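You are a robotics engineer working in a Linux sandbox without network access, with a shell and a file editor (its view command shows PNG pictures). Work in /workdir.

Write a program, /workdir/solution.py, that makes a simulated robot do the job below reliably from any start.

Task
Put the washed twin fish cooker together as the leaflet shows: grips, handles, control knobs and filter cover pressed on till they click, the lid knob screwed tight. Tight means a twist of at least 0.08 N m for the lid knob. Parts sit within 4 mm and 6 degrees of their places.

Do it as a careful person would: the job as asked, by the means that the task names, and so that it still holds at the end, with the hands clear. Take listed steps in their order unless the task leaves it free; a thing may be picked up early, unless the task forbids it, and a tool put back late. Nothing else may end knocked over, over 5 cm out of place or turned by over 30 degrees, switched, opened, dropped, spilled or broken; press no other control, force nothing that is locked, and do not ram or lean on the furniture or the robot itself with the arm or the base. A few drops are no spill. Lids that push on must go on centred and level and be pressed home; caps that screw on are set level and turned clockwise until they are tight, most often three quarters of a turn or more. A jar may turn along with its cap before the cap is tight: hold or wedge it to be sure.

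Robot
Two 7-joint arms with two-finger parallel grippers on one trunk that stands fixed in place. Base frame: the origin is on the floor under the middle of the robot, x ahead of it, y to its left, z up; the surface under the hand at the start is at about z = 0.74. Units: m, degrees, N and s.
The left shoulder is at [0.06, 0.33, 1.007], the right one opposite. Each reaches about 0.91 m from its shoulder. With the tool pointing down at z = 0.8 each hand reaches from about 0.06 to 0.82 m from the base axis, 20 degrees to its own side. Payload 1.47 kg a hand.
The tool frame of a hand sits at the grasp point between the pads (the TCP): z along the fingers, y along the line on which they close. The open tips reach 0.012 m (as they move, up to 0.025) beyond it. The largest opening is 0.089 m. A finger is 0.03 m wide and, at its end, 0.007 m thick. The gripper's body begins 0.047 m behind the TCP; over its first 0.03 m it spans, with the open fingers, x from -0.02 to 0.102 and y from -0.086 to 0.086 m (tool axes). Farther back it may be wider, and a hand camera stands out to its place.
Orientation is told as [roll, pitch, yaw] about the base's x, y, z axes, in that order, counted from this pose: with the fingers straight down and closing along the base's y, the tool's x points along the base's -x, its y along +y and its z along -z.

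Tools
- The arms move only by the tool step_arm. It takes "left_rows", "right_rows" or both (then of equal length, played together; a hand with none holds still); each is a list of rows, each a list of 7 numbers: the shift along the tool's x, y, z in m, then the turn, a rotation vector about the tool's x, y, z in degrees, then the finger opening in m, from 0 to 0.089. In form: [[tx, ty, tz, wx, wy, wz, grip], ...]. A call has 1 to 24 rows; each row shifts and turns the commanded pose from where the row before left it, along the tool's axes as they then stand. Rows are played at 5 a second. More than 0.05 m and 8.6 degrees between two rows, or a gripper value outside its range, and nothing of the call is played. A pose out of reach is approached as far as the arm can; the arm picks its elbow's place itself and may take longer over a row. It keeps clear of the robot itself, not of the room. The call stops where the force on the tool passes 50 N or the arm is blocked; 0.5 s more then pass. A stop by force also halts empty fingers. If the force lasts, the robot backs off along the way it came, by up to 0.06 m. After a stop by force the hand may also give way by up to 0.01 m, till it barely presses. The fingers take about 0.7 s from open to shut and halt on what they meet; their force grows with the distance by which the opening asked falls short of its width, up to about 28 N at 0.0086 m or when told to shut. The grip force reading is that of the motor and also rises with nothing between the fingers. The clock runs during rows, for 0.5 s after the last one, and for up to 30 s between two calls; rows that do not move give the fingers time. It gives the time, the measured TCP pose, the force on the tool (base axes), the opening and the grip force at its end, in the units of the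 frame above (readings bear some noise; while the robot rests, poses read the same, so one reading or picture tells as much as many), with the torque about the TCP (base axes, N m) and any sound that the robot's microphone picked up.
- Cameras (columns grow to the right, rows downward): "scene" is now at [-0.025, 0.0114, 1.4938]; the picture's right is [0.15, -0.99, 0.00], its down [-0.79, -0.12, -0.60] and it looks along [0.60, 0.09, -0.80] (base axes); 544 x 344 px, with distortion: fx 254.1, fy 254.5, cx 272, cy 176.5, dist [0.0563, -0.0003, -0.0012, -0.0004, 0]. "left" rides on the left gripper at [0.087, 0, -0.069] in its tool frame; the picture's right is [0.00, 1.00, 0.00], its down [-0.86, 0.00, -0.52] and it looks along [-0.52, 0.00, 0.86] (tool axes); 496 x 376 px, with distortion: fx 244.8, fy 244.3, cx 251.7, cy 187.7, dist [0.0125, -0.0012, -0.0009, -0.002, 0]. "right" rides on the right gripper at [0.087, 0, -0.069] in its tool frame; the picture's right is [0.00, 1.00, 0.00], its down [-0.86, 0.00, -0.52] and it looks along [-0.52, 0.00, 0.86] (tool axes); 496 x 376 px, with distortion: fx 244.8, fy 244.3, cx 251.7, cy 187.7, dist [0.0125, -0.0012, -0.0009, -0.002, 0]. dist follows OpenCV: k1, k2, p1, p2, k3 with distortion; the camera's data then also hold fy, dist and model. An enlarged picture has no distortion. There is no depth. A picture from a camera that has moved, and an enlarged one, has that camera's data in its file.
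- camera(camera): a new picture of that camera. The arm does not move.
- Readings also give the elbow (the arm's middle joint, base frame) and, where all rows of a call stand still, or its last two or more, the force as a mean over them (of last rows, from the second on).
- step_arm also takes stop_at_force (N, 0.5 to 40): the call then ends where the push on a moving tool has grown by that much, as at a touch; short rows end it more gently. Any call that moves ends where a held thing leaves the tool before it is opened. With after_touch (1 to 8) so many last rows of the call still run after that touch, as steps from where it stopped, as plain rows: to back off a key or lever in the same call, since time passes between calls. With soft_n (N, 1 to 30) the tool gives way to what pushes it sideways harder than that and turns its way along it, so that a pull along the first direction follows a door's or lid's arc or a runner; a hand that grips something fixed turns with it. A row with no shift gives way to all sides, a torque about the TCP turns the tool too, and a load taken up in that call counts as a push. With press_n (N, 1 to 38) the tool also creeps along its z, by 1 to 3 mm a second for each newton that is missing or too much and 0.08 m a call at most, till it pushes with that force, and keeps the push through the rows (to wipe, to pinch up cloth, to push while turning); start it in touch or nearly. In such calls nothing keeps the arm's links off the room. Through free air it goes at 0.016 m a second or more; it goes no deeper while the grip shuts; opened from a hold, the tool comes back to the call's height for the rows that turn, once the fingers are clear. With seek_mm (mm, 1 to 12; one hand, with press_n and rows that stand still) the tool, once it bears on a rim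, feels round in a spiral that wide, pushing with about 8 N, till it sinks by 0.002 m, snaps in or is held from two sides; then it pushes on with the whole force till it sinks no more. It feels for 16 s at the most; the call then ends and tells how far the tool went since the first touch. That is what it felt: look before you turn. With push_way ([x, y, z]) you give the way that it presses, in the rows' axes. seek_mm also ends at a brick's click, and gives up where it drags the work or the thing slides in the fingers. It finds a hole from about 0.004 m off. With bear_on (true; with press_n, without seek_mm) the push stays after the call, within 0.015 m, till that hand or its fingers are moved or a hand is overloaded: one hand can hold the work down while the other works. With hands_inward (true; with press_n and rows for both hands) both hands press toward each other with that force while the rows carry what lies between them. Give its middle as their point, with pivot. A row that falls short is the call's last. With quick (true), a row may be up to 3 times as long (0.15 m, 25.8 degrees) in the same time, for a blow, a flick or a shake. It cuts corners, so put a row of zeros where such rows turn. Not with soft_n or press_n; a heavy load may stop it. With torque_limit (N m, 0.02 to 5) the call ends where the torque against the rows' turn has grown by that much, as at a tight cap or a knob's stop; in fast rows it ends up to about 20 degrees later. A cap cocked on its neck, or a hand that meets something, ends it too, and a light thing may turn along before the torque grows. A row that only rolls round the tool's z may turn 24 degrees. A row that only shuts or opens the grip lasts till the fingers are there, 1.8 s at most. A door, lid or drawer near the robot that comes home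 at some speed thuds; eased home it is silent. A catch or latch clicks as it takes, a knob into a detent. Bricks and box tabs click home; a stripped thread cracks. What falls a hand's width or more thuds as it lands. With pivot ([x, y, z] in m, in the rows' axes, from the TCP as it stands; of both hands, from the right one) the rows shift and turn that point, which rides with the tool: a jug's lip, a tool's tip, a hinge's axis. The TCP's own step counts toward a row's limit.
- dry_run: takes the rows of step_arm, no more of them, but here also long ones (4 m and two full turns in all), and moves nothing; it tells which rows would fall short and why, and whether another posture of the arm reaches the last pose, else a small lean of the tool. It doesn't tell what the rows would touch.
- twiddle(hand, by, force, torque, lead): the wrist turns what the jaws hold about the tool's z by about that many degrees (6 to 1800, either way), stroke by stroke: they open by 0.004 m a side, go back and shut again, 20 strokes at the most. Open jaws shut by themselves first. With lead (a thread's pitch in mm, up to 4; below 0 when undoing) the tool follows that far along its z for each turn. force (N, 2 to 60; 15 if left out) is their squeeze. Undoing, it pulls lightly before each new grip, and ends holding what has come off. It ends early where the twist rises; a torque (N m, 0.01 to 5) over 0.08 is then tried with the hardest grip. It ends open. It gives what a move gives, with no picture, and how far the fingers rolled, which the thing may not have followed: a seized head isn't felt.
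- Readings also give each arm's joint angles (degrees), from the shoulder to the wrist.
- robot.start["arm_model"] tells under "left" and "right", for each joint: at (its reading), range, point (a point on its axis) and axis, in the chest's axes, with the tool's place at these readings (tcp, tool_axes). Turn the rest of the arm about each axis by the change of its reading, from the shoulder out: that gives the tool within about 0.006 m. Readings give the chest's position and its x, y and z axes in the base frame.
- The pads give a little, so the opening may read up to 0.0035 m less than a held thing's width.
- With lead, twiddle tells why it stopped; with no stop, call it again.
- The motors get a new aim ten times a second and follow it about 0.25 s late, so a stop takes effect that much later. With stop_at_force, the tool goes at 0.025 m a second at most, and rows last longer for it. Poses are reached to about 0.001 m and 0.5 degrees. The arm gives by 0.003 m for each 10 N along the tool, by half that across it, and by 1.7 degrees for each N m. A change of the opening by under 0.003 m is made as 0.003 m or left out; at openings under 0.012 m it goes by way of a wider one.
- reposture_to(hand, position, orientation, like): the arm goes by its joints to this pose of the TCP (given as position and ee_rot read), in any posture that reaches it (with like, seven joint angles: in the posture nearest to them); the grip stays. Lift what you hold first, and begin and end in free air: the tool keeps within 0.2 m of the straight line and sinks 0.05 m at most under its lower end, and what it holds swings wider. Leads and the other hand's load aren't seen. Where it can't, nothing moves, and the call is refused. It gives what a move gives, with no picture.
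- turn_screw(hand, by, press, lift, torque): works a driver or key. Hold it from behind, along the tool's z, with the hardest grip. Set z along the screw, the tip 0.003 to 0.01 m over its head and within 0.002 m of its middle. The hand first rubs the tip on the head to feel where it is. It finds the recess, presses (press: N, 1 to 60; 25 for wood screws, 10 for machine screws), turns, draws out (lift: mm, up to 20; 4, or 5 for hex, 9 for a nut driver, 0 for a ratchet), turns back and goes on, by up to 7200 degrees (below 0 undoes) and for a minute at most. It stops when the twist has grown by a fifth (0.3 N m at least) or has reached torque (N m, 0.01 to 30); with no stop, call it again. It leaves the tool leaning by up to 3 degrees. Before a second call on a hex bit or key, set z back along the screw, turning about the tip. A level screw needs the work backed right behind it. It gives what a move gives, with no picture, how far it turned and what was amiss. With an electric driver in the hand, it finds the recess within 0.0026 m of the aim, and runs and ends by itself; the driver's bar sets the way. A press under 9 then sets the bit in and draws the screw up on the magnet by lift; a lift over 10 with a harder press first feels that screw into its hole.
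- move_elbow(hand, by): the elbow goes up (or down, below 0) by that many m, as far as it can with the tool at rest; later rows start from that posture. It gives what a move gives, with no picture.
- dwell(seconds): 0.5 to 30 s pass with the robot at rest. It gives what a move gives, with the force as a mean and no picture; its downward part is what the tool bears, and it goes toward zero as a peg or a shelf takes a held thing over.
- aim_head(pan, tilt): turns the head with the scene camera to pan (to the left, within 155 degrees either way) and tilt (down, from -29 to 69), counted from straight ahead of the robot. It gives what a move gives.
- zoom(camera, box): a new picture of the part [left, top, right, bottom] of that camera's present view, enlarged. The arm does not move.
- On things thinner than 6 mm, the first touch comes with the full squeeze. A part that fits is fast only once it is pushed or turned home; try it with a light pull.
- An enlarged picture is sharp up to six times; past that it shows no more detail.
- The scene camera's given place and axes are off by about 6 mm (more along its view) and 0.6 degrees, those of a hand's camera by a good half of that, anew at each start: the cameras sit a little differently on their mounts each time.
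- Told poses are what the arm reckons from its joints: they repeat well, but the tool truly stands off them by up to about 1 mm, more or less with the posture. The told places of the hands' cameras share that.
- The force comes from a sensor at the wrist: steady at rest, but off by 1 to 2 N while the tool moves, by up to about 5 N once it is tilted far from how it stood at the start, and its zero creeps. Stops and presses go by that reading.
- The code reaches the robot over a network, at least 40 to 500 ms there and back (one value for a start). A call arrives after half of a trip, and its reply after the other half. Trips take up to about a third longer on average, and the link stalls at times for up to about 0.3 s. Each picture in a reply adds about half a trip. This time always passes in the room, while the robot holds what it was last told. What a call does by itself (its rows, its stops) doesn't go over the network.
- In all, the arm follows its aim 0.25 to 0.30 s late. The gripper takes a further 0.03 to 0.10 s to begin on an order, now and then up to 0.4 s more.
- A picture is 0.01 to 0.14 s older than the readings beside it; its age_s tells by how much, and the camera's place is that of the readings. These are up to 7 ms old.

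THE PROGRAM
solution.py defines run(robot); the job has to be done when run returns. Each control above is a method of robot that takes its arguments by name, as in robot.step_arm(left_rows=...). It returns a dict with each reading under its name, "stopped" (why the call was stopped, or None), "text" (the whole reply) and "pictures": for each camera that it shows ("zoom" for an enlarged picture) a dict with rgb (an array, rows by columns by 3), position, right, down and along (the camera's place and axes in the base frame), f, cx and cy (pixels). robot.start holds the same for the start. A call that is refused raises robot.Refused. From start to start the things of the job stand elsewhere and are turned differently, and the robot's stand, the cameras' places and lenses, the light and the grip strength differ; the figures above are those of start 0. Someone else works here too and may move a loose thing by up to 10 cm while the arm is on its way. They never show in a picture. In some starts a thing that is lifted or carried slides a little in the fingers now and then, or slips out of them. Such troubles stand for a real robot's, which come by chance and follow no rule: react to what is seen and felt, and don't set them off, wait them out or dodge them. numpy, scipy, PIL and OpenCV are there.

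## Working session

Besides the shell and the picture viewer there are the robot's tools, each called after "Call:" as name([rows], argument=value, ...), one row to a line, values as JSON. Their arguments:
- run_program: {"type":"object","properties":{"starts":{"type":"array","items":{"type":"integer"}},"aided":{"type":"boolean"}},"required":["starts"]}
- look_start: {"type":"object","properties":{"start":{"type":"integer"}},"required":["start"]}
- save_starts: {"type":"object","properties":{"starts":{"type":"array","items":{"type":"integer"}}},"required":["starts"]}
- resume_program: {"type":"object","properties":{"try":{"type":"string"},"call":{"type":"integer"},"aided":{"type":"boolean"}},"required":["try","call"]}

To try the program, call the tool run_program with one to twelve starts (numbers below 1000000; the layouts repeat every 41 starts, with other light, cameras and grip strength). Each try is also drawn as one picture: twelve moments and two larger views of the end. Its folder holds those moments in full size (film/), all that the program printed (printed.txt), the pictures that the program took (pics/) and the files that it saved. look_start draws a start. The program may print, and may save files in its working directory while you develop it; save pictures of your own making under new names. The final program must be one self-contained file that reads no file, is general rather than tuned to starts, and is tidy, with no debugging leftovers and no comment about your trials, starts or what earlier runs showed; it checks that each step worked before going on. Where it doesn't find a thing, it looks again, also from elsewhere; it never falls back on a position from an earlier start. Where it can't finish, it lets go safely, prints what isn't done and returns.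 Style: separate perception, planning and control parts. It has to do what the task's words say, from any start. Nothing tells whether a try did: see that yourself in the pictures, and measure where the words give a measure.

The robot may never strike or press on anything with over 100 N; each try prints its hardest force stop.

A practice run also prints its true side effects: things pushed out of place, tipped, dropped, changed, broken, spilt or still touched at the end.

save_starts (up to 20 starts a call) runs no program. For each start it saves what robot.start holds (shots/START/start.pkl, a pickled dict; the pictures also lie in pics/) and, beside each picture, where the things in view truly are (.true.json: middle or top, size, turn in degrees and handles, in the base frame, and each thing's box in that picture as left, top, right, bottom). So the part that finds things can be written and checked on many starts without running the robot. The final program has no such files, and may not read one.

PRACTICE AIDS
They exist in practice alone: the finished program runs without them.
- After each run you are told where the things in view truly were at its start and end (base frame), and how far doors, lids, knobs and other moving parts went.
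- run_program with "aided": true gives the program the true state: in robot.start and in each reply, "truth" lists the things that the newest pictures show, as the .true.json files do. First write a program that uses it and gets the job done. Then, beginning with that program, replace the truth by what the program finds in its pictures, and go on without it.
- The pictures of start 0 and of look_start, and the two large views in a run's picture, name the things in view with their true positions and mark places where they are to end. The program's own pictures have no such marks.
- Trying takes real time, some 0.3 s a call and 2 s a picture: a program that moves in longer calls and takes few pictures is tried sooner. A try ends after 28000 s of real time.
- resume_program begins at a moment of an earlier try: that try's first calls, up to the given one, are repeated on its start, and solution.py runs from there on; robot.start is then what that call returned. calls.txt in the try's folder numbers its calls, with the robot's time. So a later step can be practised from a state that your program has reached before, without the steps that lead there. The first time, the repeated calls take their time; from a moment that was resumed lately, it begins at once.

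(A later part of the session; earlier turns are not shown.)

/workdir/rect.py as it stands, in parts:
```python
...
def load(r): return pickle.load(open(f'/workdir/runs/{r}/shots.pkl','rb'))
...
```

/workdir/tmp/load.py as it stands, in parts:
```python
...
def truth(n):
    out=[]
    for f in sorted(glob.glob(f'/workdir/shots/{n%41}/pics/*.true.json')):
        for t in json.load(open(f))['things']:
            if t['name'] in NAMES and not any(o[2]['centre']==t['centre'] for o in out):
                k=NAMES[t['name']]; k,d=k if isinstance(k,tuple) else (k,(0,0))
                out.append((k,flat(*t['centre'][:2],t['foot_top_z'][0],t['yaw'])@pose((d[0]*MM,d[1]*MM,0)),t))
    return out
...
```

```bash
cd /workdir && cat src/i_job.py
```

```text
# ======================================================================================
# The job
# ======================================================================================


class Crew:
    """The two hands, what is known of the room, and moves along planned routes."""

    def __init__(self, robot):
        self.link, self.scene = Link(robot), Scene()
        self.left = Hand(self.link, "left", (0, 15, -15), (0.41, 0.29, 0.15), 20)
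        self.right = Hand(self.link, "right", (20, 35, 5), (0.44, 0.09, 0.55), 90)
        self.planner = Planner(self.scene, [self.left, self.right])

    def route(self, hand, goal):
        legs = self.planner.router(hand).route(hand.joints, hand.pose, goal)
        if not legs:
            raise Setback(f"the {hand.side} hand has no safe route")
        return legs

    def go(self, hand, goal):
        hand.travel(self.route(hand, goal))

    def park(self, hand):
        if not alike(hand.pose, hand.home, 0.01, 5):
            self.go(hand, hand.home)

    def make_way_for(self, hand):
        self.park(self.planner.other(hand))


class Lookout:
    """Takes the cameras to where they can see, and keeps the scene up to date."""

    EYES = {"right": [(0.70, -0.04), (0.68, -0.30), (0.42, -0.26)],
            "left": [(0.42, 0.04), (0.62, 0.25), (0.38, 0.50), (0.60, 0.64), (0.44, 0.78)]}
    EYE_HEIGHT = 1.19
    AREA = (0.1, -0.65), (1.0, 1.05)

    def __init__(self, crew):
        self.crew, self.scene = crew, crew.scene

    def head_view(self, picture=None):
        picture = picture or self.crew.link.picture("scene")
        return View(picture, Camera(picture, np.eye(4)), np.eye(4))

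    def find_table(self):
        views = [self.head_view(self.crew.link.readings["pictures"]["scene"])]
        for pan in (0, -20, 20, 0):
            self.scene.find([TABLE], views, (0, -1), (1.4, 1.4), 6 * MM)
            for table in self.scene.all(TABLE):
                self.scene.fixtures += [Thing(WALL, table.pose), Thing(UNSEEN, table.pose)]
                return
            self.crew.link.call("aim_head", pan=pan, tilt=50)
            views.append(self.head_view())
        raise Setback("the table can't be made out")

    def view_from(self, hand, eye):
        """Views straight down from a point, if the hand's camera can get there."""
        tool = hand.arm.facing_out(eye, 28)
        try:
            self.crew.go(hand, shifted(tool, eye - apply(tool, hand.camera.mount[:3, 3])))
        except Setback:
            return []
        hand.grip(0)
        return [hand.look(), hand.look(eye * (1, 1, 0) + TABLE_TOP * UP + 0.19 * np.array([(1, 0, 0), (-1, 0, 0)]))]

    def sweep(self, shift=(0, 0, 0)):
        """Views of the whole table."""
        views = []
        for hand in (self.crew.right, self.crew.left):
            self.crew.make_way_for(hand)
            for eye in self.EYES[hand.side]:
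                views += self.view_from(hand, np.array([*eye, self.EYE_HEIGHT]) + shift)
        return views

    def survey(self):
        """Finds everything on the table and calibrates the hands' cameras on it."""
        scene, views = self.scene, []
        self.find_table()
        for shift in ((0, 0, 0), (-0.05, 0.06, -0.06), (0.04, 0.1, -0.04)):
            views += self.sweep(shift)
            scene.find(PARTS, views, *self.AREA, 3 * MM)
            if all(len(scene.all(kind)) == kind.count for kind in PARTS):
                break
        if not scene.all(HOUSING):
            raise Setback("the housing can't be found")
        overview = [view for view in views if view.whole] + [self.head_view()]
        scene.find([WIDE_MAT, NARROW_MAT], overview, (0, -0.8), (1.1, 1.2), 5 * MM)
        scene.find([LEAFLET], overview, (0.55, -0.8), (1.3, 1.2), 5 * MM)
        scene.fixtures = [thing for thing in scene.fixtures if thing.kind is not UNSEEN]
        self.calibrate(views)
        scene.fixtures += [Thing(STAND, heater.pose) for heater in scene.all(HEATER)]

    def calibrate(self, views):
        """Adds views of the housing from all round, and fits the cameras' mounts along with the parts."""
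        hand, housing = self.crew.left, self.scene.all(HOUSING)[0]
        for spin in (-120, -40, 40, 120):
            self.crew.go(hand, hand.arm.facing_out(housing.pose[:3, 3] + 0.22 * UP, 8, spin))
            views.append(hand.look())
        housing.pose = flat(*housing.pose[:2, 3], TABLE_TOP, yaw_of(housing.pose))
        doubts = {part: doubt(5, 4, np.degrees(0.005 / np.ptp(part.boxes[..., :2])), 5) for part in self.scene.parts}
        fit(doubts | {housing: doubt(5, 0.2, 0.05, 3)}, views, self.scene.parts, WIDE, (hand.camera, self.crew.right.camera))
        for part in self.scene.parts:
            self.scene.measure(part, best_views(part, views, 4), NARROW)

    def check_on(self, hand, thing):
        """Looks for a thing from where the hand is, then from higher up, then all over the table."""
        score = self.scene.refind(thing, [hand.look(), hand.look(thing.corners)], 0.12)
        if score < Scene.SURE and not hand.load:
            eye = np.r_[thing.middle[:2], self.EYE_HEIGHT - 0.06]
            views = self.view_from(hand, eye + 0.05 * unit((hand.arm.shoulder - eye) * (1, 1, 0)))
            score = self.scene.refind(thing, views, 0.2) if views else score
            if score < Scene.SURE:
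                score = self.scene.refind(thing, self.sweep(), 0.6)
        if score < Scene.SURE:
            raise Setback(f"the {thing.kind.name} can't be found")
        return score


class Fitter:
    """Takes the parts to their seats and fastens them."""

    def __init__(self, crew, lookout):
        self.crew, self.lookout, self.scene, self.planner = crew, lookout, crew.scene, crew.planner
        self.mounted, self.fallback = [], None

    def mount(self, step):
        """Does one step of the leaflet."""
        base = [thing for thing in self.scene.all(HOUSING) + self.mounted if thing.kind is step.base][step.which]
        loose = [thing for thing in self.scene.all(step.part) if thing not in self.mounted]
        if not loose:
            raise Setback(f"the {step.part.name} can't be found")
        thing = min(loose, key=lambda thing: np.linalg.norm(thing.middle - self.crew.left.arm.shoulder))
        moves = setbacks = 0
        while thing not in self.mounted:
            try:
                if moves > 8:
                    raise Setback(f"the {thing.kind.name} doesn't get to its seat")
                moves += self.advance(thing, step, base, moves < 2)
            except Setback:
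                setbacks += 1
                self.recover()
                if setbacks > 5:
                    raise
                self.look_again(thing)

    def advance(self, thing, step, base, choosy):
        """Makes one transfer, unless the thing isn't where the plan has it."""
        seat = base.pose @ pose(np.array(step.seat) * MM)
        plan = self.planner.transfer(thing, step, seat, choosy)
        thing.seat = inverse(base.pose) @ raised(plan.place, -step.drop * MM)
        if not self.take(plan, thing):
            return 0.3
        if plan.taken_by:
            plan = self.pass_on(plan, thing, step, seat)
        if plan.final:
            self.install(plan, thing, step, base)
        else:
            self.put_down(plan, thing)
        return 1

    def recover(self):
        """Leaves both hands empty and clear, with what they held back where it came from."""
        for hand in self.planner.hands:
            if hand.load and self.holds(self.fallback):
                with contextlib.suppress(Setback):
                    self.put_down(self.fallback, hand.load)
            if hand.load:
                hand.grip(hand.width + 0.012)
                hand.hold(None)
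            if hand.pose[2, 3] < 0.95:
                with contextlib.suppress(Setback):
                    hand.move(hand.pose @ pose((0, 0, -0.03)), GENTLE, stop_at_force=10)

    def look_again(self, thing):
        if thing.base is None:
            hand = min(self.planner.hands, key=lambda hand: np.linalg.norm(thing.middle - hand.arm.shoulder))
            self.crew.make_way_for(hand)
            self.lookout.view_from(hand, np.r_[thing.middle[:2], 1.13])
            with contextlib.suppress(Setback):
                self.lookout.check_on(hand, thing)

    @staticmethod
    def holds(plan):
        """Whether the fingers are as far apart as the grasp is wide."""
        return -min(4 * MM, plan.grasp.width / 2) < plan.hand.width - plan.grasp.width < 3 * MM

    def take(self, plan, thing):
        """Grips the thing. False if it isn't where the plan has it."""
        hand, planned = plan.hand, thing.pose
        hover = plan.grasp.hold @ pose((0, 0, -Planner.HOVER))
        self.crew.make_way_for(hand)
        hand.travel(self.crew.route(hand, planned @ hover)[:-1])
        above = hand.pose
        score = self.lookout.check_on(hand, thing)
        if not (alike(thing.pose, planned, 6 * MM, 8) and alike(hand.pose, above, 0.01, 5)):
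            return False
        hand.grip(plan.opening)
        planned = thing.pose
        self.crew.go(hand, planned @ hover)
        if self.scene.measure(thing, [hand.look(thing.corners)]) < 0.5 * score or not alike(thing.pose, planned, 5 * MM, 12):
            raise Setback(f"the {thing.kind.name} isn't where it was")
        hand.move(thing.pose @ hover)
        self.close_on(plan, thing)
        self.fallback = Transfer(hand, plan.grasp, plan.opening, thing.pose)
        return True

    def close_on(self, plan, thing):
        hand, goal = plan.hand, thing.pose @ plan.grasp.hold
        hand.move(goal, GENTLE, stop_at_force=6)
        if alike(hand.pose, goal, 3 * MM, 3):
            hand.grip(0)
            if self.holds(plan):
                return hand.hold(thing)
            hand.grip(plan.opening)
        thing.failed.append(plan.grasp.hold)
        raise Setback(f"the fingers missed the {thing.kind.name}")

    def check_load(self, plan, thing, view):
        """Measures how the thing sits in the fingers."""
        if not self.holds(plan):
            raise Setback(f"the {thing.kind.name} has slipped")
        return fit({thing: doubt_in_hand(thing, plan.hand.pose, plan.hand.width)}, [view], self.scene.parts, WIDE)[thing]

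    def release(self, plan, thing, base=None):
        hand = plan.hand
        hand.grip(min(plan.opening, plan.grasp.width + 8 * MM))
        hand.hold(None)
        thing.attach(base)
        hand.back_off(Planner.HOVER)

    def put_down(self, plan, thing):
        hand = plan.hand
        self.crew.go(hand, raised(plan.place, 0.02) @ inverse(thing.offset))
        self.check_load(plan, thing, hand.look(thing.corners))
        hand.move(raised(plan.place, 0.012) @ inverse(thing.offset), GENTLE, stop_at_force=5)
        if not hand.move(raised(hand.pose, -0.025), CREEP, stop_at_force=4):
            raise Setback(f"nothing bears the {thing.kind.name}")
        self.release(plan, thing)
        thing.pose = pose((*thing.pose[:2, 3], plan.place[2, 3]), plan.place[:3, :3])
        thing.failed.clear()

    def pass_on(self, plan, thing, step, seat):
        """Passes the thing to the other hand. Returns that hand's transfer."""
        giver, taker, take = plan.hand, self.planner.other(plan.hand), plan.taken_by
        taking = Transfer(taker, take, take.width + 0.012, plan.place)
        self.crew.go(giver, plan.place @ inverse(thing.offset))
        self.check_load(plan, thing, giver.look(thing.corners))
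        taker.grip(taking.opening)
        for back in (0.1, Planner.HOVER):
            self.crew.go(taker, thing.pose @ take.hold @ pose((0, 0, -back)))
            view = taker.look(thing.corners)
            view.blockers.append((gripper_boxes(giver.width), giver.pose))
            fit({thing: doubt(2, 2, 2, 2)}, [view], self.scene.parts, WIDE)
        taker.move(thing.pose @ take.hold @ pose((0, 0, -Planner.HOVER)))
        self.close_on(taking, thing)
        giver.grip(plan.grasp.width + 0.012)
        giver.hold(None)
        giver.back_off(0.1)
        self.crew.park(giver)
        picks = [(0, take, taking.opening)]
        self.fallback = self.planner.standing(taker, thing, picks, step, self.planner.seatings(thing, step, seat))
        if not self.fallback:
            raise Setback(f"there is no room to stand the {thing.kind.name}")
        return self.fallback

    def install(self, plan, thing, step, base):
        hand, clicks = plan.hand, self.crew.link.clicks
        self.bring(plan, thing, step, base)
        self.land(plan, thing, step, base)
        if step.joint == SCREWS:
            self.screw(plan, thing, base)
        elif step.joint == CLICKS:
            self.click(plan, thing, base, clicks)
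        elif not step.drop:
            self.centre(hand, thing, base, thing)
        if hand.load:
            self.release(plan, thing, base)
        self.inspect(hand, thing, step, base)
        self.mounted.append(thing)

    def aim(self, plan, thing, base, height):
        """Looks at the held thing and its base. Returns the tool's pose that has the thing at a height over its seat."""
        hand = plan.hand
        if not self.holds(plan):
            raise Setback(f"the {thing.kind.name} has slipped")
        view = hand.look(np.vstack([base.corners, thing.corners]))
        if self.scene.gauge([view], base, thing, doubt_in_hand(thing, hand.pose, hand.width))[base.root] < 0.15:
            self.lookout.check_on(hand, base.root)
        return raised(base.pose @ thing.seat, height) @ inverse(thing.offset)

    def bring(self, plan, thing, step, base):
        """Carries the thing to just over its seat."""
        hand, height = plan.hand, step.hover + step.drop * MM
        goal = raised(base.pose @ thing.seat, height) @ inverse(thing.offset)
        for _ in range(3):
            *before, descent = self.crew.route(hand, goal)
            hand.travel(before)
            planned, goal = goal, self.aim(plan, thing, base, height)
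            if alike(goal, planned, 0.01, 6):
                break
        path = goal @ inverse(planned) @ descent.tools
        hand.move(path[0])
        if hand.follow(path, GENTLE, stop_at_force=6):
            raise Setback(f"the {thing.kind.name} met something on its way in")
        if plan.grasp.pinch.slant:
            place = thing.pose
            hand.follow(place @ rolled_holds(plan.grasp), GENTLE)
            thing.pose = place

    def land(self, plan, thing, step, base):
        """Lines the thing up and lowers it till it bears."""
        hand, slanted = plan.hand, bool(plan.grasp.pinch.slant)
        for attempt in range(3):
            for _ in range(0 if slanted else 3):
                goal = self.aim(plan, thing, base, step.hover + step.drop * MM)
                settled = alike(hand.pose, goal, 0.7 * MM, 1)
                hand.move(goal, GENTLE, stop_at_force=6)
                if settled:
                    break
            depth = thing.pose[2, 3] - (base.pose @ thing.seat)[2, 3]
            hand.move(raised(hand.pose, -depth - 4 * MM), CREEP, stop_at_force=7 if slanted else 4)
            if self.is_in(plan, thing, step, base):
                return
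            if attempt:
                hand.press(8, seek_mm=5)
                if self.is_in(plan, thing, step, base):
                    return
            hand.move(raised(hand.pose, 0.01), GENTLE)
        raise Setback(f"the {thing.kind.name} doesn't go in")

    def is_in(self, plan, thing, step, base):
        """Whether the held thing has passed the pins or the rim at the entry of its seat."""
        return thing.pose[2, 3] - (base.pose @ thing.seat)[2, 3] < (step.entry - max(2, 0.35 * (step.entry - step.drop))) * MM

    def centre(self, hand, thing, base, held):
        """Shifts a thing that lies in the cooker to the middle of its seat, by the part that the hand holds."""
        for _ in range(3):
            self.scene.gauge([hand.look()], base, thing, doubt(3, 1.5, 1, 2))
            seat = base.pose @ thing.seat
            now, goal = (flat(*place[:2, 3], 0, yaw_of(place)) for place in (thing.pose, seat))
            if alike(now, goal, 1.0 * MM, 1):
                break
            before = hand.pose
            hand.move(goal @ inverse(now) @ before, CREEP, stop_at_force=6)
            if held is not thing:
                thing.pose = hand.pose @ inverse(before) @ thing.pose

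    def click(self, plan, thing, base, clicks):
        """Presses the thing till it clicks: in the grip at first, then with the fingertips."""
        hand, link = plan.hand, self.crew.link
        for force in (24, 28):
            if link.clicks == clicks:
                hand.press(force, soft_n=2)
        if link.clicks > clicks:
            hand.hold(None)
            thing.attach(base)
            thing.offset = thing.seat
            if base.base:
                self.centre(hand, base, base.base, thing)
            return self.release(plan, thing, base)
        self.release(plan, thing)
        pinch = plan.grasp.pinch
        top = apply(base.pose @ thing.seat, (np.array(pinch.centre) + pinch.height / 2 * UP) * MM)
        tool = pose(top, hand.pose[:3, :3]) @ pose((0, 0, -tip_reach(0)))
        hand.grip(0)
        hand.move(raised(tool, 0.015))
        hand.move(raised(tool, -0.003), CREEP, stop_at_force=4)
        for force in (28, 36):
            if link.clicks == clicks:
                hand.press(force, soft_n=2)
        hand.move(raised(tool, Planner.HOVER))
        if link.clicks == clicks:
            raise Setback(f"the {thing.kind.name} doesn't click")
        thing.attach(base)

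    def screw(self, plan, thing, base):
        """Turns the thing clockwise till it is tight and down on its seat."""
        hand = plan.hand
        hand.press(4)
        tight = any(hand.twiddle(720, 0.15, 1.0) for _ in range(4))
        if not tight or thing.pose[2, 3] - (base.pose @ thing.seat)[2, 3] > 2.5 * MM:
            raise Setback(f"the {thing.kind.name} doesn't get tight on its seat")

    def inspect(self, hand, thing, step, base):
        """Checks that the thing that has been let go sits in its seat."""
        thing.offset = thing.seat
        view = hand.look(np.vstack([base.corners, thing.corners]))
        support = self.scene.gauge([view], base, thing, doubt(3, 1, 1.5, 3))[thing]
        if step.joint == RESTS and (support < 0.15 or not alike(thing.offset, thing.seat, 3 * MM, 4)):
            thing.attach(None)
            raise Setback(f"the {thing.kind.name} doesn't sit in its seat")


def run(robot):
    crew = Crew(robot)
    lookout = Lookout(crew)
    fitter = Fitter(crew, lookout)
    try:
        lookout.survey()
        for step in STEPS:
            fitter.mount(step)
    except (Setback, robot.Refused) as trouble:
        fitter.recover()
        print(f"Stopped: {trouble}. Not mounted:", ", ".join(step.part.name for step in STEPS[len(fitter.mounted):]))
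    for hand in (crew.left, crew.right):
        with contextlib.suppress(Setback):
            crew.park(hand)
```

```bash
cd /workdir && cat devhooks.py dev.py build.py tmp/load.py; ls runs | tail -5; ls runs/022_start0 | head -30
```

```text
import sys,time,pickle,traceback; sys.path.insert(0,'/workdir')
import dev
KINDS={k.name:k for k in PARTS+[TABLE,WIDE_MAT,NARROW_MAT,LEAFLET,WALL,UNSEEN,STAND]}
TN={'housing':'fish cooker housing','pot':'enamel oil pot','heater':'heater unit','guard':'element guard','basket':'small fry basket','lid':'fish cooker lid','red knob':'red heat knob','white knob':'white timer knob','handle':'basket handle'}
class D: rec=None; crew=None; fitter=None; log=None; looks=None; truth=[]; t0=time.time()
def T(*a):
    D.log.write(f"{D.rec._n-1:4d} {D.crew.link.readings.get('clock',0) if D.crew else 0:5.0f} "+' '.join(str(x) for x in a)+'\n'); D.log.flush()
def mmv(v,d=1): return '('+' '.join(f'{x/MM:.{d}f}' for x in v)+')'
def ps(p): return f"{mmv(p[:3,3],0)}y{yaw_of(p):.0f}t{tilt_of(p):.0f}"
def dv(a,b,frame=None):
    d=difference(a,b); R=np.eye(3) if frame is None else frame[:3,:3].T
    return mmv(R@d[:3])+'['+' '.join(f'{x:.1f}' for x in np.degrees(R@d[3:]))+']'
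def terr(th):
    c=[t for t in D.truth if t['name']==TN.get(th.kind.name,th.kind.name)]
    if not c: return ''
    b=th.boxes; m=apply(th.pose,(b[:,0].min(0)+b[:,1].max(0))/2)
    t=min(c,key=lambda t:np.linalg.norm(m-t['centre']))
    return f"ERR{mmv(m-t['centre'],0)}y{wrapped(yaw_of(th.pose)-t['yaw'],max(th.kind.period,1)):.0f}t{tilt_of(th.pose):.0f}/{t['tilt']}"
def snap():
    c=D.crew; al=c.scene.parts+c.scene.fixtures
    return dict(things=[(t.kind.name,t.pose,al.index(t.base) if isinstance(t.base,Thing) else None,t.seat) for t in al],n=len(c.scene.parts),
        mounts=[h.camera.mount for h in (c.left,c.right)],told=[h.camera.told for h in (c.left,c.right)],open=[h.opening for h in (c.left,c.right)],mounted=[al.index(t) for t in D.fitter.mounted] if D.fitter else [])
def keep(tag,views): pickle.dump((tag,D.rec._n-1,[(getattr(v,'n',0),getattr(v,'side','scene'),getattr(v,'width',0)) for v in views],snap()),D.looks); D.looks.flush()
def hook(cls,name):
    def deco(f):
        old=getattr(cls,name); setattr(cls,name,lambda self,*a,**k:f(old,self,*a,**k))
    return deco
@hook(Link,'picture')
def _(old,self,*a):
    p=old(self,*a); t=D.rec.last.get('truth') or []; D.truth=t.get('things',[]) if isinstance(t,dict) else t; return p
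@hook(Link,'call')
def _(old,self,tool,**k):
    r=old(self,tool,**k)
    ex=[l[:150] for l in r['text'].split('\n') if not l.startswith(('left_','right_','chest','head','clock','stops so','left joints','right joints'))]
    h=D.crew.right if 'right_rows' in k or k.get('hand')=='right' else D.crew.left
    o={a:b for a,b in k.items() if a in('press_n','seek_mm','by')}
    if ex or o: T('   >',tool,o or '',mmv(h.pose[:3,3]),'F',h.read('wrist_force').tolist(),'w',round(h.width/MM,1),ex)
    return r
@hook(Hand,'look')
def _(old,self,*a):
    v=old(self,*a); v.n=D.rec._n-1; v.side=self.side; v.width=self.width; return v
@hook(Scene,'measure')
def _(old,self,thing,views,*a):
    b=thing.pose; s=old(self,thing,views,*a); T('  measure',thing.kind.name,f'{s:.2f}',ps(thing.pose),dv(thing.pose,b),terr(thing)); keep('measure '+thing.kind.name,views); return s
@hook(Scene,'sight')
def _(old,self,kind,*a,**k):
    t=time.time(); r=old(self,kind,*a,**k); T('  sight',kind.name,f'{r[1]:.2f}',r[0] and ps(r[0].pose),f'{time.time()-t:.1f}s'); return r
@hook(Scene,'gauge')
def _(old,self,views,base,part=None,*a):
    al=list(dict.fromkeys([base.root,base,part])); b=[t.pose for t in al]; s=old(self,views,base,part,*a)
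    T('  gauge',*[f"{t.kind.name[:7]} {s[t]:.2f} {dv(t.pose,p,part.base.pose if isinstance(t.base,Hand) else None)}{terr(t)};" for t,p in zip(al,b)],'seat',dv(part.pose,base.pose@part.seat,base.pose)); keep('gauge '+part.kind.name,views); return s
@hook(Planner,'transfer')
def _(old,self,thing,*a):
    t=time.time(); p=old(self,thing,*a); u=thing.pose@p.grasp.hold
    T(' plan',p.hand.side,'FINAL' if p.final else 'pass' if p.taken_by else 'stage','hold',ps(p.grasp.hold),'tilt',round(180-tilt_of(u)),f'open {p.opening/MM:.0f}/{p.grasp.width/MM:.0f}','to',ps(p.place),f'{time.time()-t:.1f}s'); return p
@hook(Fitter,'is_in')
def _(old,self,plan,thing,step,base):
    r=old(self,plan,thing,step,base); T('  landed',r,dv(thing.pose,base.pose@thing.seat,base.pose)); return r
@hook(Fitter,'check_load')
def _(old,self,plan,thing,view):
    b=thing.pose; r=old(self,plan,thing,view); T('  load',f'{r:.2f}',dv(thing.pose,b,plan.hand.pose),terr(thing)); keep('load '+thing.kind.name,[view]); return r
@hook(Hand,'hold')
def _(old,self,thing):
    old(self,thing)
    if thing: T('  gripped',f'{self.width/MM:.1f}',self.read('finger_force'),self.read('wrist_force').tolist())
@hook(Lookout,'calibrate')
def _(old,self,views):
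    old(self,views)
    for h in self.crew.planner.hands: T(' mount',h.side,dv(h.camera.mount,h.camera.told))
@hook(Fitter,'mount')
def _(old,self,step):
    k=len(self.mounted); D.fitter=self
    if k>=int(OPTS.get('upto',99)): raise Setback('dev stop')
    T('STEP',k,step.part.name,f'real {time.time()-D.t0:.0f}s'); pickle.dump(snap(),open(f'state_{k}.pkl','wb')); old(self,step)
def _init(self,*a):
    Exception.__init__(self,*a); T('SETBACK',str(a[0])[:200]); D.setbacks.append(f'{len(D.fitter.mounted) if D.fitter else -1}:{str(a[0])[:50]}')
Setback.__init__=_init
@hook(Crew,'__init__')
def _(old,self,robot):
    if 'resume' in OPTS:
        now=robot.start; robot.start=dev.calls(OPTS.get('origin',OPTS['resume']))[0][2]
    old(self,robot); D.crew=self
    if 'resume' in OPTS:
        s=pickle.load(open(dev.folder(OPTS['resume'])+f"/state_{OPTS['step']}.pkl",'rb')); D.state=s
        self.link.readings=now if 'left_position' in now else robot.dwell(seconds=0.5)
        al=[Thing(KINDS[n],p) for n,p,b,st in s['things']]
        for t,(n,p,b,st) in zip(al,s['things']): t.seat=st; t.attach(None if b is None else al[b])
        self.scene.parts,self.scene.fixtures=al[:s['n']],al[s['n']:]; D.mounted=[al[i] for i in s['mounted']]
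        for h,m,o in zip((self.left,self.right),s['mounts'],s['open']): h.camera.mount=m; h.opening=o
if 'resume' in OPTS:
    Lookout.survey=lambda self:None
    @hook(Fitter,'__init__')
    def _(old,self,*a): old(self,*a); self.mounted=D.mounted
    @hook(Fitter,'mount')
    def _(old,self,step):
        if [s is step for s in STEPS].index(True)>=int(OPTS['step']): old(self,step)
_run=run
def run(robot):
    D.rec=dev.Recorder(robot); D.log=open('trace.txt','w'); D.looks=open('looks.pkl','wb'); D.setbacks=[]; D.t0=time.time(); D.crew=D.fitter=None
    try: _run(D.rec)
    except Exception: T(traceback.format_exc()); print(traceback.format_exc()[-500:])
    T('END',f'real {time.time()-D.t0:.0f}s'); print(f'real {time.time()-D.t0:.0f}s',D.setbacks[:8])
    pickle.dump(snap(),open('state_end.pkl','wb'))
"""dev helpers: load the pieces, record a run"""
import sys, glob, pickle, time, os
sys.path.insert(0,'/workdir')
def source(upto='z'):
    return ''.join(open(f).read() for f in sorted(glob.glob('/workdir/src/*.py')) if os.path.basename(f)[0]<=upto)
class Recorder:
    """wraps the robot; logs calls and replies; pictures as png bytes"""
    def __init__(s,robot):
        import cv2,numpy as np
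        s._r=robot; s.Refused=robot.Refused; s.start=robot.start; s._f=open('calls.pkl','wb'); s._n=0; s._put('start',{},robot.start)
    def _put(s,name,kw,r):
        import cv2,numpy as np
        s.last=r; r=dict(r)
        if r.get('pictures'):
            r['pictures']={k:{**{a:b for a,b in p.items() if a!='rgb'},'png':cv2.imencode('.png',np.asarray(p['rgb']),[cv2.IMWRITE_PNG_COMPRESSION,1])[1]} for k,p in r['pictures'].items()}
        pickle.dump((name,kw,r),s._f); s._f.flush(); s._n+=1
    def __getattr__(s,name):
        def call(**kw):
            try: r=getattr(s._r,name)(**kw)
            except s._r.Refused as e:
                s._put(name,kw,{'refused':str(e)}); raise
            s._put(name,kw,r); return r
        return call
def folder(run): return sorted(glob.glob(f'/workdir/runs/{run}')+glob.glob(f'/workdir/runs/{run}_*'))[0]
def calls(run,decode=True):
    import cv2
    d=folder(run); out=[]
    with open(d+'/calls.pkl','rb') as f:
        while True:
            try: c=pickle.load(f)
            except EOFError: break
            if decode:
                for p in (c[2].get('pictures') or {}).values(): p['rgb']=cv2.imdecode(p.pop('png'),1)
            out.append(c)
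    return out
"""python3 build.py [dev [key=value ...] | final]"""
import sys, dev
src=dev.source()
if len(sys.argv)>1 and sys.argv[1]=='dev':
    opts=dict(a.split('=') for a in sys.argv[2:])
    src+=f"\n\nOPTS={opts!r}\n"+open('/workdir/devhooks.py').read()
open('/workdir/solution.py','w').write(src)
compile(src,'solution.py','exec'); print(len(src.split('\n')),'lines')
import sys,time,json,glob; sys.path.insert(0,'/workdir')
import dev, montage
exec(dev.source('e'))
def tool_of(st,h): return pose(st[h+'_position'],Rotation.from_euler('xyz',st[h+'_ee_rot'],degrees=True).as_matrix())@DOWN
NAMES={'fish cooker housing':(HOUSING,(-6.5,-27)),'enamel oil pot':POT,'heater unit':HEATER,'element guard':GUARD,'small fry basket':(BASKET,(0,18)),'drip cup':CUP,'fish cooker lid':LID,'grease filter':GREASE_FILTER,'charcoal filter':CHARCOAL_FILTER,'red heat knob':RED_KNOB,'white timer knob':WHITE_KNOB,'basket handle':HANDLE,'side grip':GRIP,'filter cover':COVER,'lid knob':LID_KNOB}
def truth(n):
    out=[]
    for f in sorted(glob.glob(f'/workdir/shots/{n%41}/pics/*.true.json')):
        for t in json.load(open(f))['things']:
            if t['name'] in NAMES and not any(o[2]['centre']==t['centre'] for o in out):
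                k=NAMES[t['name']]; k,d=k if isinstance(k,tuple) else (k,(0,0))
                out.append((k,flat(*t['centre'][:2],t['foot_top_z'][0],t['yaw'])@pose((d[0]*MM,d[1]*MM,0)),t))
    return out
def survey_views(run):
    C=dev.calls(run); st=C[0][2]; P=st['pictures']
    cams={h:Camera(P[h],tool_of(st,h)) for h in('left','right')}; cams['scene']=Camera(P['scene'],np.eye(4))
    V=[]
    for n,k,r in C:
        if 'left_position' in r: st=r
        if n in('camera','zoom'):
            h=k['camera']; p=list(r['pictures'].values())[0]
            if h=='scene': continue
            T=tool_of(st,h); v=View(p,cams[h],T,[(gripper_boxes(st[h+'_gripper_width'])[:9],T)]); v.tag=(h,n); V.append(v)
    return V,View(P['scene'],cams['scene'],np.eye(4)),cams
def overlay(view,things,scale=1,gamma=0.7,reach=1.0):
    im=((view.rgb[...,::-1]/255.)**gamma*255).astype('u1')
    if scale!=1: im=cv2.resize(im,None,fx=scale,fy=scale,interpolation=cv2.INTER_CUBIC)
    for t in things:
        e=Edges(t,view,things)
        if len(e.local)<1: continue
        pts,g,o,tr=e.measure(reach*MM)
        for p,k in zip(view.project(pts)[0],tr):
            q=(p+0.5)*scale-0.5; cv2.circle(im,(int(q[0]*8),int(q[1]*8)),5,(0,255,0) if k>0.3 else (0,0,255),-1,cv2.LINE_AA,3)
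    return im
020_start7
020_start8
020_start9
021_start12
022_start0
calls.pkl
calls.txt
film
film.png
looks.pkl
pics
printed.txt
solution.py
state_0.pkl
state_1.pkl
state_2.pkl
state_end.pkl
trace.txt
```

```bash
cd /workdir && cut -c1-230 runs/022_start0/trace.txt | head -60; cat tmp/fit7.py 2>/dev/null | head -5; python3 -c "
import pickle
d=pickle.load(open('tmp/fit7.pkl','rb'))
print(type(d), d.keys() if isinstance(d,dict) else len(d))
"
```

```text
   0     0   sight table 0.36 (644 260 710)y0t0 0.1s
  31    39   sight housing 0.44 (602 261 740)y-82t1 3.4s
  31    39   sight pot 0.65 (590 857 751)y6t0 0.4s
  31    39   sight heater 0.67 (524 560 751)y-92t1 2.2s
  31    39   sight lid 0.80 (533 -54 750)y0t0 1.5s
  31    39   sight guard 0.41 (528 -363 745)y174t2 0.5s
  31    39   sight basket 0.61 (336 -248 751)y0t0 1.0s
  31    39   sight basket 0.55 (338 139 746)y98t0 1.0s
  31    39   sight handle 0.84 (763 -12 753)y0t1 0.6s
  31    39   sight handle 0.82 (710 -12 753)y0t1 0.5s
  31    39   sight filter cover 0.88 (736 -275 747)y0t1 0.3s
  31    39   sight side grip 0.76 (330 593 752)y87t2 0.2s
  31    39   sight side grip 0.75 (341 492 754)y145t1 0.2s
  31    39   sight drip cup 0.59 (342 648 750)y134t6 0.2s
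  31    39   sight charcoal filter 0.76 (735 -198 751)y0t2 0.2s
  31    39   sight grease filter 0.74 (736 -128 751)y0t13 0.2s
  31    39   sight red knob 0.54 (280 914 747)y-167t21 0.2s
  31    39   sight white knob 0.55 (323 796 750)y-177t10 0.2s
  31    39   sight lid knob 0.83 (685 -343 747)y-0t2 0.6s
  32    39   sight wide mat 0.72 (464 687 741)y-2t0 0.2s
  32    39   sight wide mat 0.66 (471 -163 740)y0t0 0.1s
  32    39   sight narrow mat 0.76 (736 -167 740)y0t0 0.1s
  32    39   sight leaflet 0.64 (890 -127 869)y-89t60 0.6s
  47    81   measure housing 0.55 (605 261 740)y-82t0 (0.8 0.6 0.2)[0.1 0.0 -0.1] ERR(1 -1 1)y0t0/0
  47    81   measure pot 0.63 (591 858 749)y6t0 (0.3 -0.0 -2.8)[0.0 -0.3 -0.0] ERR(-1 1 1)y0t0/0
  47    81   measure heater 0.51 (525 561 748)y-92t0 (-0.4 -0.7 -3.3)[0.1 0.8 -0.2] ERR(1 -0 0)y-0t0/0
  47    81   measure lid 0.79 (536 -55 749)y-0t0 (0.7 0.3 -2.2)[0.1 -0.2 -0.0] ERR(0 0 0)y-0t0/0
  47    81   measure guard 0.43 (529 -365 748)y173t0 (-0.7 -0.0 -0.3)[-1.0 -1.0 -0.3] ERR(-1 -0 -1)y0t0/0
  47    81   measure basket 0.51 (338 -249 748)y0t0 (-0.6 0.1 -4.4)[-0.7 -0.1 0.0] ERR(-1 1 -0)y0t0/0
  47    81   measure basket 0.59 (339 140 745)y98t0 (0.6 0.4 0.4)[0.4 -0.0 0.1] ERR(-1 -0 5)y-0t0/0
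  47    81   measure handle 0.87 (768 -14 748)y0t0 (0.8 -0.0 -2.0)[0.6 0.2 0.3] ERR(1 -0 0)y0t0/0
  47    81   measure handle 0.81 (714 -14 748)y0t0 (0.8 0.2 -2.1)[0.8 -1.7 0.1] ERR(1 -0 0)y0t0/0
  47    81   measure filter cover 0.88 (740 -279 748)y-0t0 (0.3 -0.1 -1.0)[-0.3 -0.2 0.0] 
  47    81   measure side grip 0.74 (331 594 752)y87t2 (0.7 -0.3 1.3)[-0.2 -0.1 -0.1] ERR(-1 1 4)y-1t2/0
  47    81   measure side grip 0.75 (342 493 753)y145t1 (0.7 0.0 2.0)[0.2 0.1 0.1] ERR(-0 0 5)y1t1/0
  47    81   measure drip cup 0.37 (342 647 748)y134t0 (-0.1 -2.0 0.0)[-5.9 1.4 -0.5] ERR(-2 2 -0)y-1t0/0
  47    81   measure charcoal filter 0.78 (740 -201 748)y-0t0 (0.4 0.2 -1.6)[0.2 -0.8 0.1] ERR(-0 -1 1)y-0t0/0
  47    81   measure grease filter 0.65 (740 -131 753)y-0t12 (0.1 0.2 -0.4)[-0.2 0.4 0.0] ERR(-0 -0 5)y-0t12/0
  47    81   measure red knob 0.53 (280 917 747)y-16t26 (0.2 -0.2 0.7)[39.9 -44.6 138.1] ERR(-1 1 -0)y115t26/31
  47    81   measure white knob 0.62 (325 796 748)y177t0 (3.4 -1.6 -0.5)[-5.8 -14.4 -8.6] ERR(-2 0 1)y-1t0/0
  47    81   measure lid knob 0.78 (689 -347 748)y-0t0 (0.6 -0.5 -0.9)[-1.4 -1.6 -0.2] 
  47    81  mount left (1.4 -0.2 1.0)[-0.0 -0.1 0.1]
  47    81  mount right (4.0 3.2 -0.8)[-0.2 0.0 0.3]
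  47    81 STEP 0 drip cup real 83s
  47    81  plan left FINAL hold (0 0 45)y180t180 tilt 0 open 56/43 to (694 131 804)y-82t0 0.5s
  51    89   measure drip cup 0.53 (344 644 752)y135t0 (1.9 -3.0 4.1)[-0.1 0.4 1.2] ERR(-0 -1 4)y0t0/0
  51    89   sight drip cup 0.84 (345 644 754)y135t0 0.1s
  51    89   measure drip cup 0.53 (344 644 754)y135t0 (-0.4 -0.2 0.2)[-0.0 -0.0 0.0] ERR(0 -1 6)y0t0/0
  51    89  plan left FINAL hold (1 0 45)y180t175 tilt 5 open 65/43 to (694 131 804)y98t0 0.3s
  53    89   measure drip cup 0.54 (344 644 754)y135t0 (-0.2 -0.1 -0.0)[-0.0 0.0 0.0] ERR(0 -1 6)y0t0/0
  53    89   sight drip cup 0.84 (345 644 754)y135t0 0.1s
  53    89   measure drip cup 0.54 (344 644 754)y135t0 (-0.5 -0.3 0.1)[0.0 -0.1 0.0] ERR(0 -1 5)y0t0/0
  56    95   measure drip cup 0.87 (344 645 753)y135t1 (0.4 0.5 -1.5)[0.5 0.0 -0.1] ERR(1 -0 4)y0t1/0
  62   105   gripped 42.8 28.0 [0.0, -0.2, 0.2]
  66   116   gauge housing 0.48 (-2.0 1.4 0.0)[-0.0 -0.0 -0.2]ERR(-1 0 1)y0t0/0; drip cu 0.79 (-0.9 -0.4 2.4)[0.6 1.1 -0.0]ERR(1 0 1)y0t2/1; seat (1.3 2.5 98.7)[0.5 -1.5 0.2]
  71   124   gauge housing 0.37 (0.7 0.1 0.1)[-0.0 -0.0 -0.3]ERR(-0 0 1)y-0t0/0; drip cu 0.68 (0.9 0.0 -1.3)[-0.1 -0.4 0.2]ERR(1 -0 3)y-0t0/1; seat (0.6 -0.1 26.6)[-0.1 0.4 0.1]
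  73   125   gauge housing 0.36 (0.2 0.0 0.1)[-0.0 -0.0 -0.1]ERR(-0 0 1)y-0t0/0; drip cu 0.63 (0.7 0.3 -2.0)[-0.2 -0.8 0.2]ERR(1 -2 5)y-0t1/1; seat (0.7 -0.3 27.7)[-0.3 0.8 -0.1]
  77   129   gauge housing 0.35 (-0.2 -0.4 0.1)[-0.0 -0.0 0.2]ERR(-0 0 1)y-0t0/0; drip cu 0.65 (1.5 0.2 -2.2)[0.2 -0.9 0.1]ERR(1 -3 7)y-1t1/1; seat (1.1 -0.3 28.4)[0.4 0.8 0.0]
  81   134    > step_arm  (692.4 136.7 869.9) F [0.3, -0.6, 0.5] w 42.8 ["stopped in row 4 (left hand): the force on the tool changed by as much as was asked; the commanded pose now lies on the row's line, as far along as th"]
  81   134   landed False (-0.4 0.9 23.6)[0.3 -0.2 0.0]
<class 'tuple'> 3
```

```bash
cd /workdir && ls runs | tr '\n' ' '; ls runs/022_start0/pics | head -8; python3 - <<'E'
import cv2,glob,numpy as np,json
for cam in('left','right','scene'):
    ims=[(r,cv2.imread(f'/workdir/runs/{r}/pics/000_{cam}.png')) for r in ('007_start0','013_start0','020_start0','022_start0')]
    ims=[(r,i) for r,i in ims if i is not None]+[('s0',cv2.imread(f'/workdir/start0/pics/000_{cam}.png'))]
    for r,i in ims[1:]:
        a=ims[0][1].astype('f4').mean(2); b=i.astype('f4').mean(2)
        print(cam,ims[0][0],r,np.abs(a-b).mean().round(2),np.round(cv2.phaseCorrelate(a,b)[0],2))
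import pickle
d=pickle.load(open('tmp/fit7.pkl','rb'))
for x in d: print(type(x), str(x)[:600])
E
```

```text
002_start1 003_start0 004_start0 005_start0 006_start0 007_start0 008_start4 009_start0 010_start0 011_start0 012_start0 013_start0 014_start0 015_start0 016_start0 017_start0 018_start0 019_start12 019_start7 020_start0 020_start1 020_start2 020_start3 020_start4 020_start5 020_start6 020_start7 020_start8 020_start9 021_start12 022_start0 000_left.json
000_left.png
000_right.json
000_right.png
000_scene.json
000_scene.png
005_right.json
005_right.png
left 007_start0 020_start0 0.0 [-0. -0.]
left 007_start0 022_start0 0.0 [0. 0.]
left 007_start0 s0 5.8 [0.02 0.01]
right 007_start0 020_start0 0.0 [0. 0.]
right 007_start0 022_start0 0.0 [-0.  0.]
right 007_start0 s0 5.46 [-0.01  0.02]
scene 007_start0 020_start0 0.0 [0. 0.]
scene 007_start0 022_start0 0.0 [0. 0.]
scene 007_start0 s0 11.1 [ 0.02 -0.06]
<class 'list'> [array([[-0.86344651,  0.436077  ,  0.25356849,  0.58180196],
       [ 0.50434451,  0.73648595,  0.45080491,  0.17067469],
       [ 0.00983602,  0.5171318 , -0.85584926,  1.12716626],
       [ 0.        ,  0.        ,  0.        ,  1.        ]]), array([[-0.86404324,  0.43456667,  0.25412809,  0.58160821],
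       [ 0.50334578,  0.73723784,  0.45069212,  0.1707738 ],
       [ 0.00850293,  0.51733178, -0.85574268,  1.12746786],
       [ 0.        ,  0.        ,  0.        ,  1.        ]]), array([[-0.98510686, -0.14984037, -0.08433471,  0.63273745],
       [-0.17186686,  0.84347345,  0.50893449,
<class 'dict'> {'housing': array([[ 1.42995381e-01,  9.89722971e-01,  8.72307028e-04,
         6.04074882e-01],
       [-9.89723318e-01,  1.42995562e-01, -1.49543796e-04,
         2.62558433e-01],
       [-2.72742964e-04, -8.41958534e-04,  9.99999608e-01,
         7.40015409e-01],
       [ 0.00000000e+00,  0.00000000e+00,  0.00000000e+00,
         1.00000000e+00]]), 'pot': array([[-9.94095243e-01,  1.08511001e-01, -1.04469034e-04,
         5.92183179e-01],
       [-1.08510965e-01, -9.94095206e-01, -3.03893493e-04,
         8.57816563e-01],
       [-1.36827953e-04, -2.90763041e-04,  9.99999948e-01,
         7
<class 'dict'> {'housing': {'W': np.float64(236.52868631469272), 'D': np.float64(198.35385591215442), 'wi': np.float64(230.0), 'di': np.float64(190.0), 'H': np.float64(124.97570506023924), 'bw': np.float64(241.62168946503155), 'bd': np.float64(202.74202674007788), 'bz': np.float64(-1.051237559671759), 'bh': np.float64(16.486861540862108), 'kw': np.float64(118.84176885001057), 'ky': np.float64(154.86601818114502), 'kz0': np.float64(2.538767396383288), 'kz': np.float64(94.01026167974716), 'hx': np.float64(40.01021576122575), 'hy': np.float64(131.40043886229742), 'hd': np.float64(8.168315134451534), 'hz': np.fl[ WARN:0@0.025] global loadsave.cpp:275 findDecoder imread_('/workdir/runs/013_start0/pics/000_left.png'): can't open/read file: check file path/integrity
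[ WARN:0@0.087] global loadsave.cpp:275 findDecoder imread_('/workdir/runs/013_start0/pics/000_right.png'): can't open/read file: check file path/integrity
[ WARN:0@0.140] global loadsave.cpp:275 findDecoder imread_('/workdir/runs/013_start0/pics/000_scene.png'): can't open/read file: check file path/integrity
```

```bash
cd /workdir && python3 - <<'E'
import sys; sys.path.insert(0,'/workdir/tmp')
from load import *
import collections
S=collections.defaultdict(set)
for n in range(20):
    for k,p,t in truth(n):
        if t['tilt']==0: S[t['name']].add(tuple(t['size']))
for k,v in S.items(): print(k,v)
print(truth(0)[0][2])
E
```

```text
fish cooker housing {(0.313, 0.258, 0.125)}
enamel oil pot {(0.246, 0.206, 0.1)}
heater unit {(0.174, 0.222, 0.138)}
element guard {(0.2, 0.14, 0.06)}
small fry basket {(0.091, 0.167, 0.094)}
drip cup {(0.033, 0.043, 0.04)}
fish cooker lid {(0.246, 0.206, 0.03)}
grease filter {(0.057, 0.041, 0.009)}
charcoal filter {(0.057, 0.041, 0.009)}
white timer knob {(0.03, 0.03, 0.017)}
basket handle {(0.024, 0.12, 0.018)}
side grip {(0.024, 0.084, 0.024)}
red heat knob {(0.03, 0.03, 0.017)}
filter cover {(0.074, 0.058, 0.012)}
{'name': 'fish cooker housing', 'centre': [0.631, 0.26, 0.802], 'size': [0.313, 0.258, 0.125], 'yaw': -82.0, 'tilt': 0, 'foot_top_z': [0.74, 0.865], 'box': [184, 151, 380, 302]}
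```

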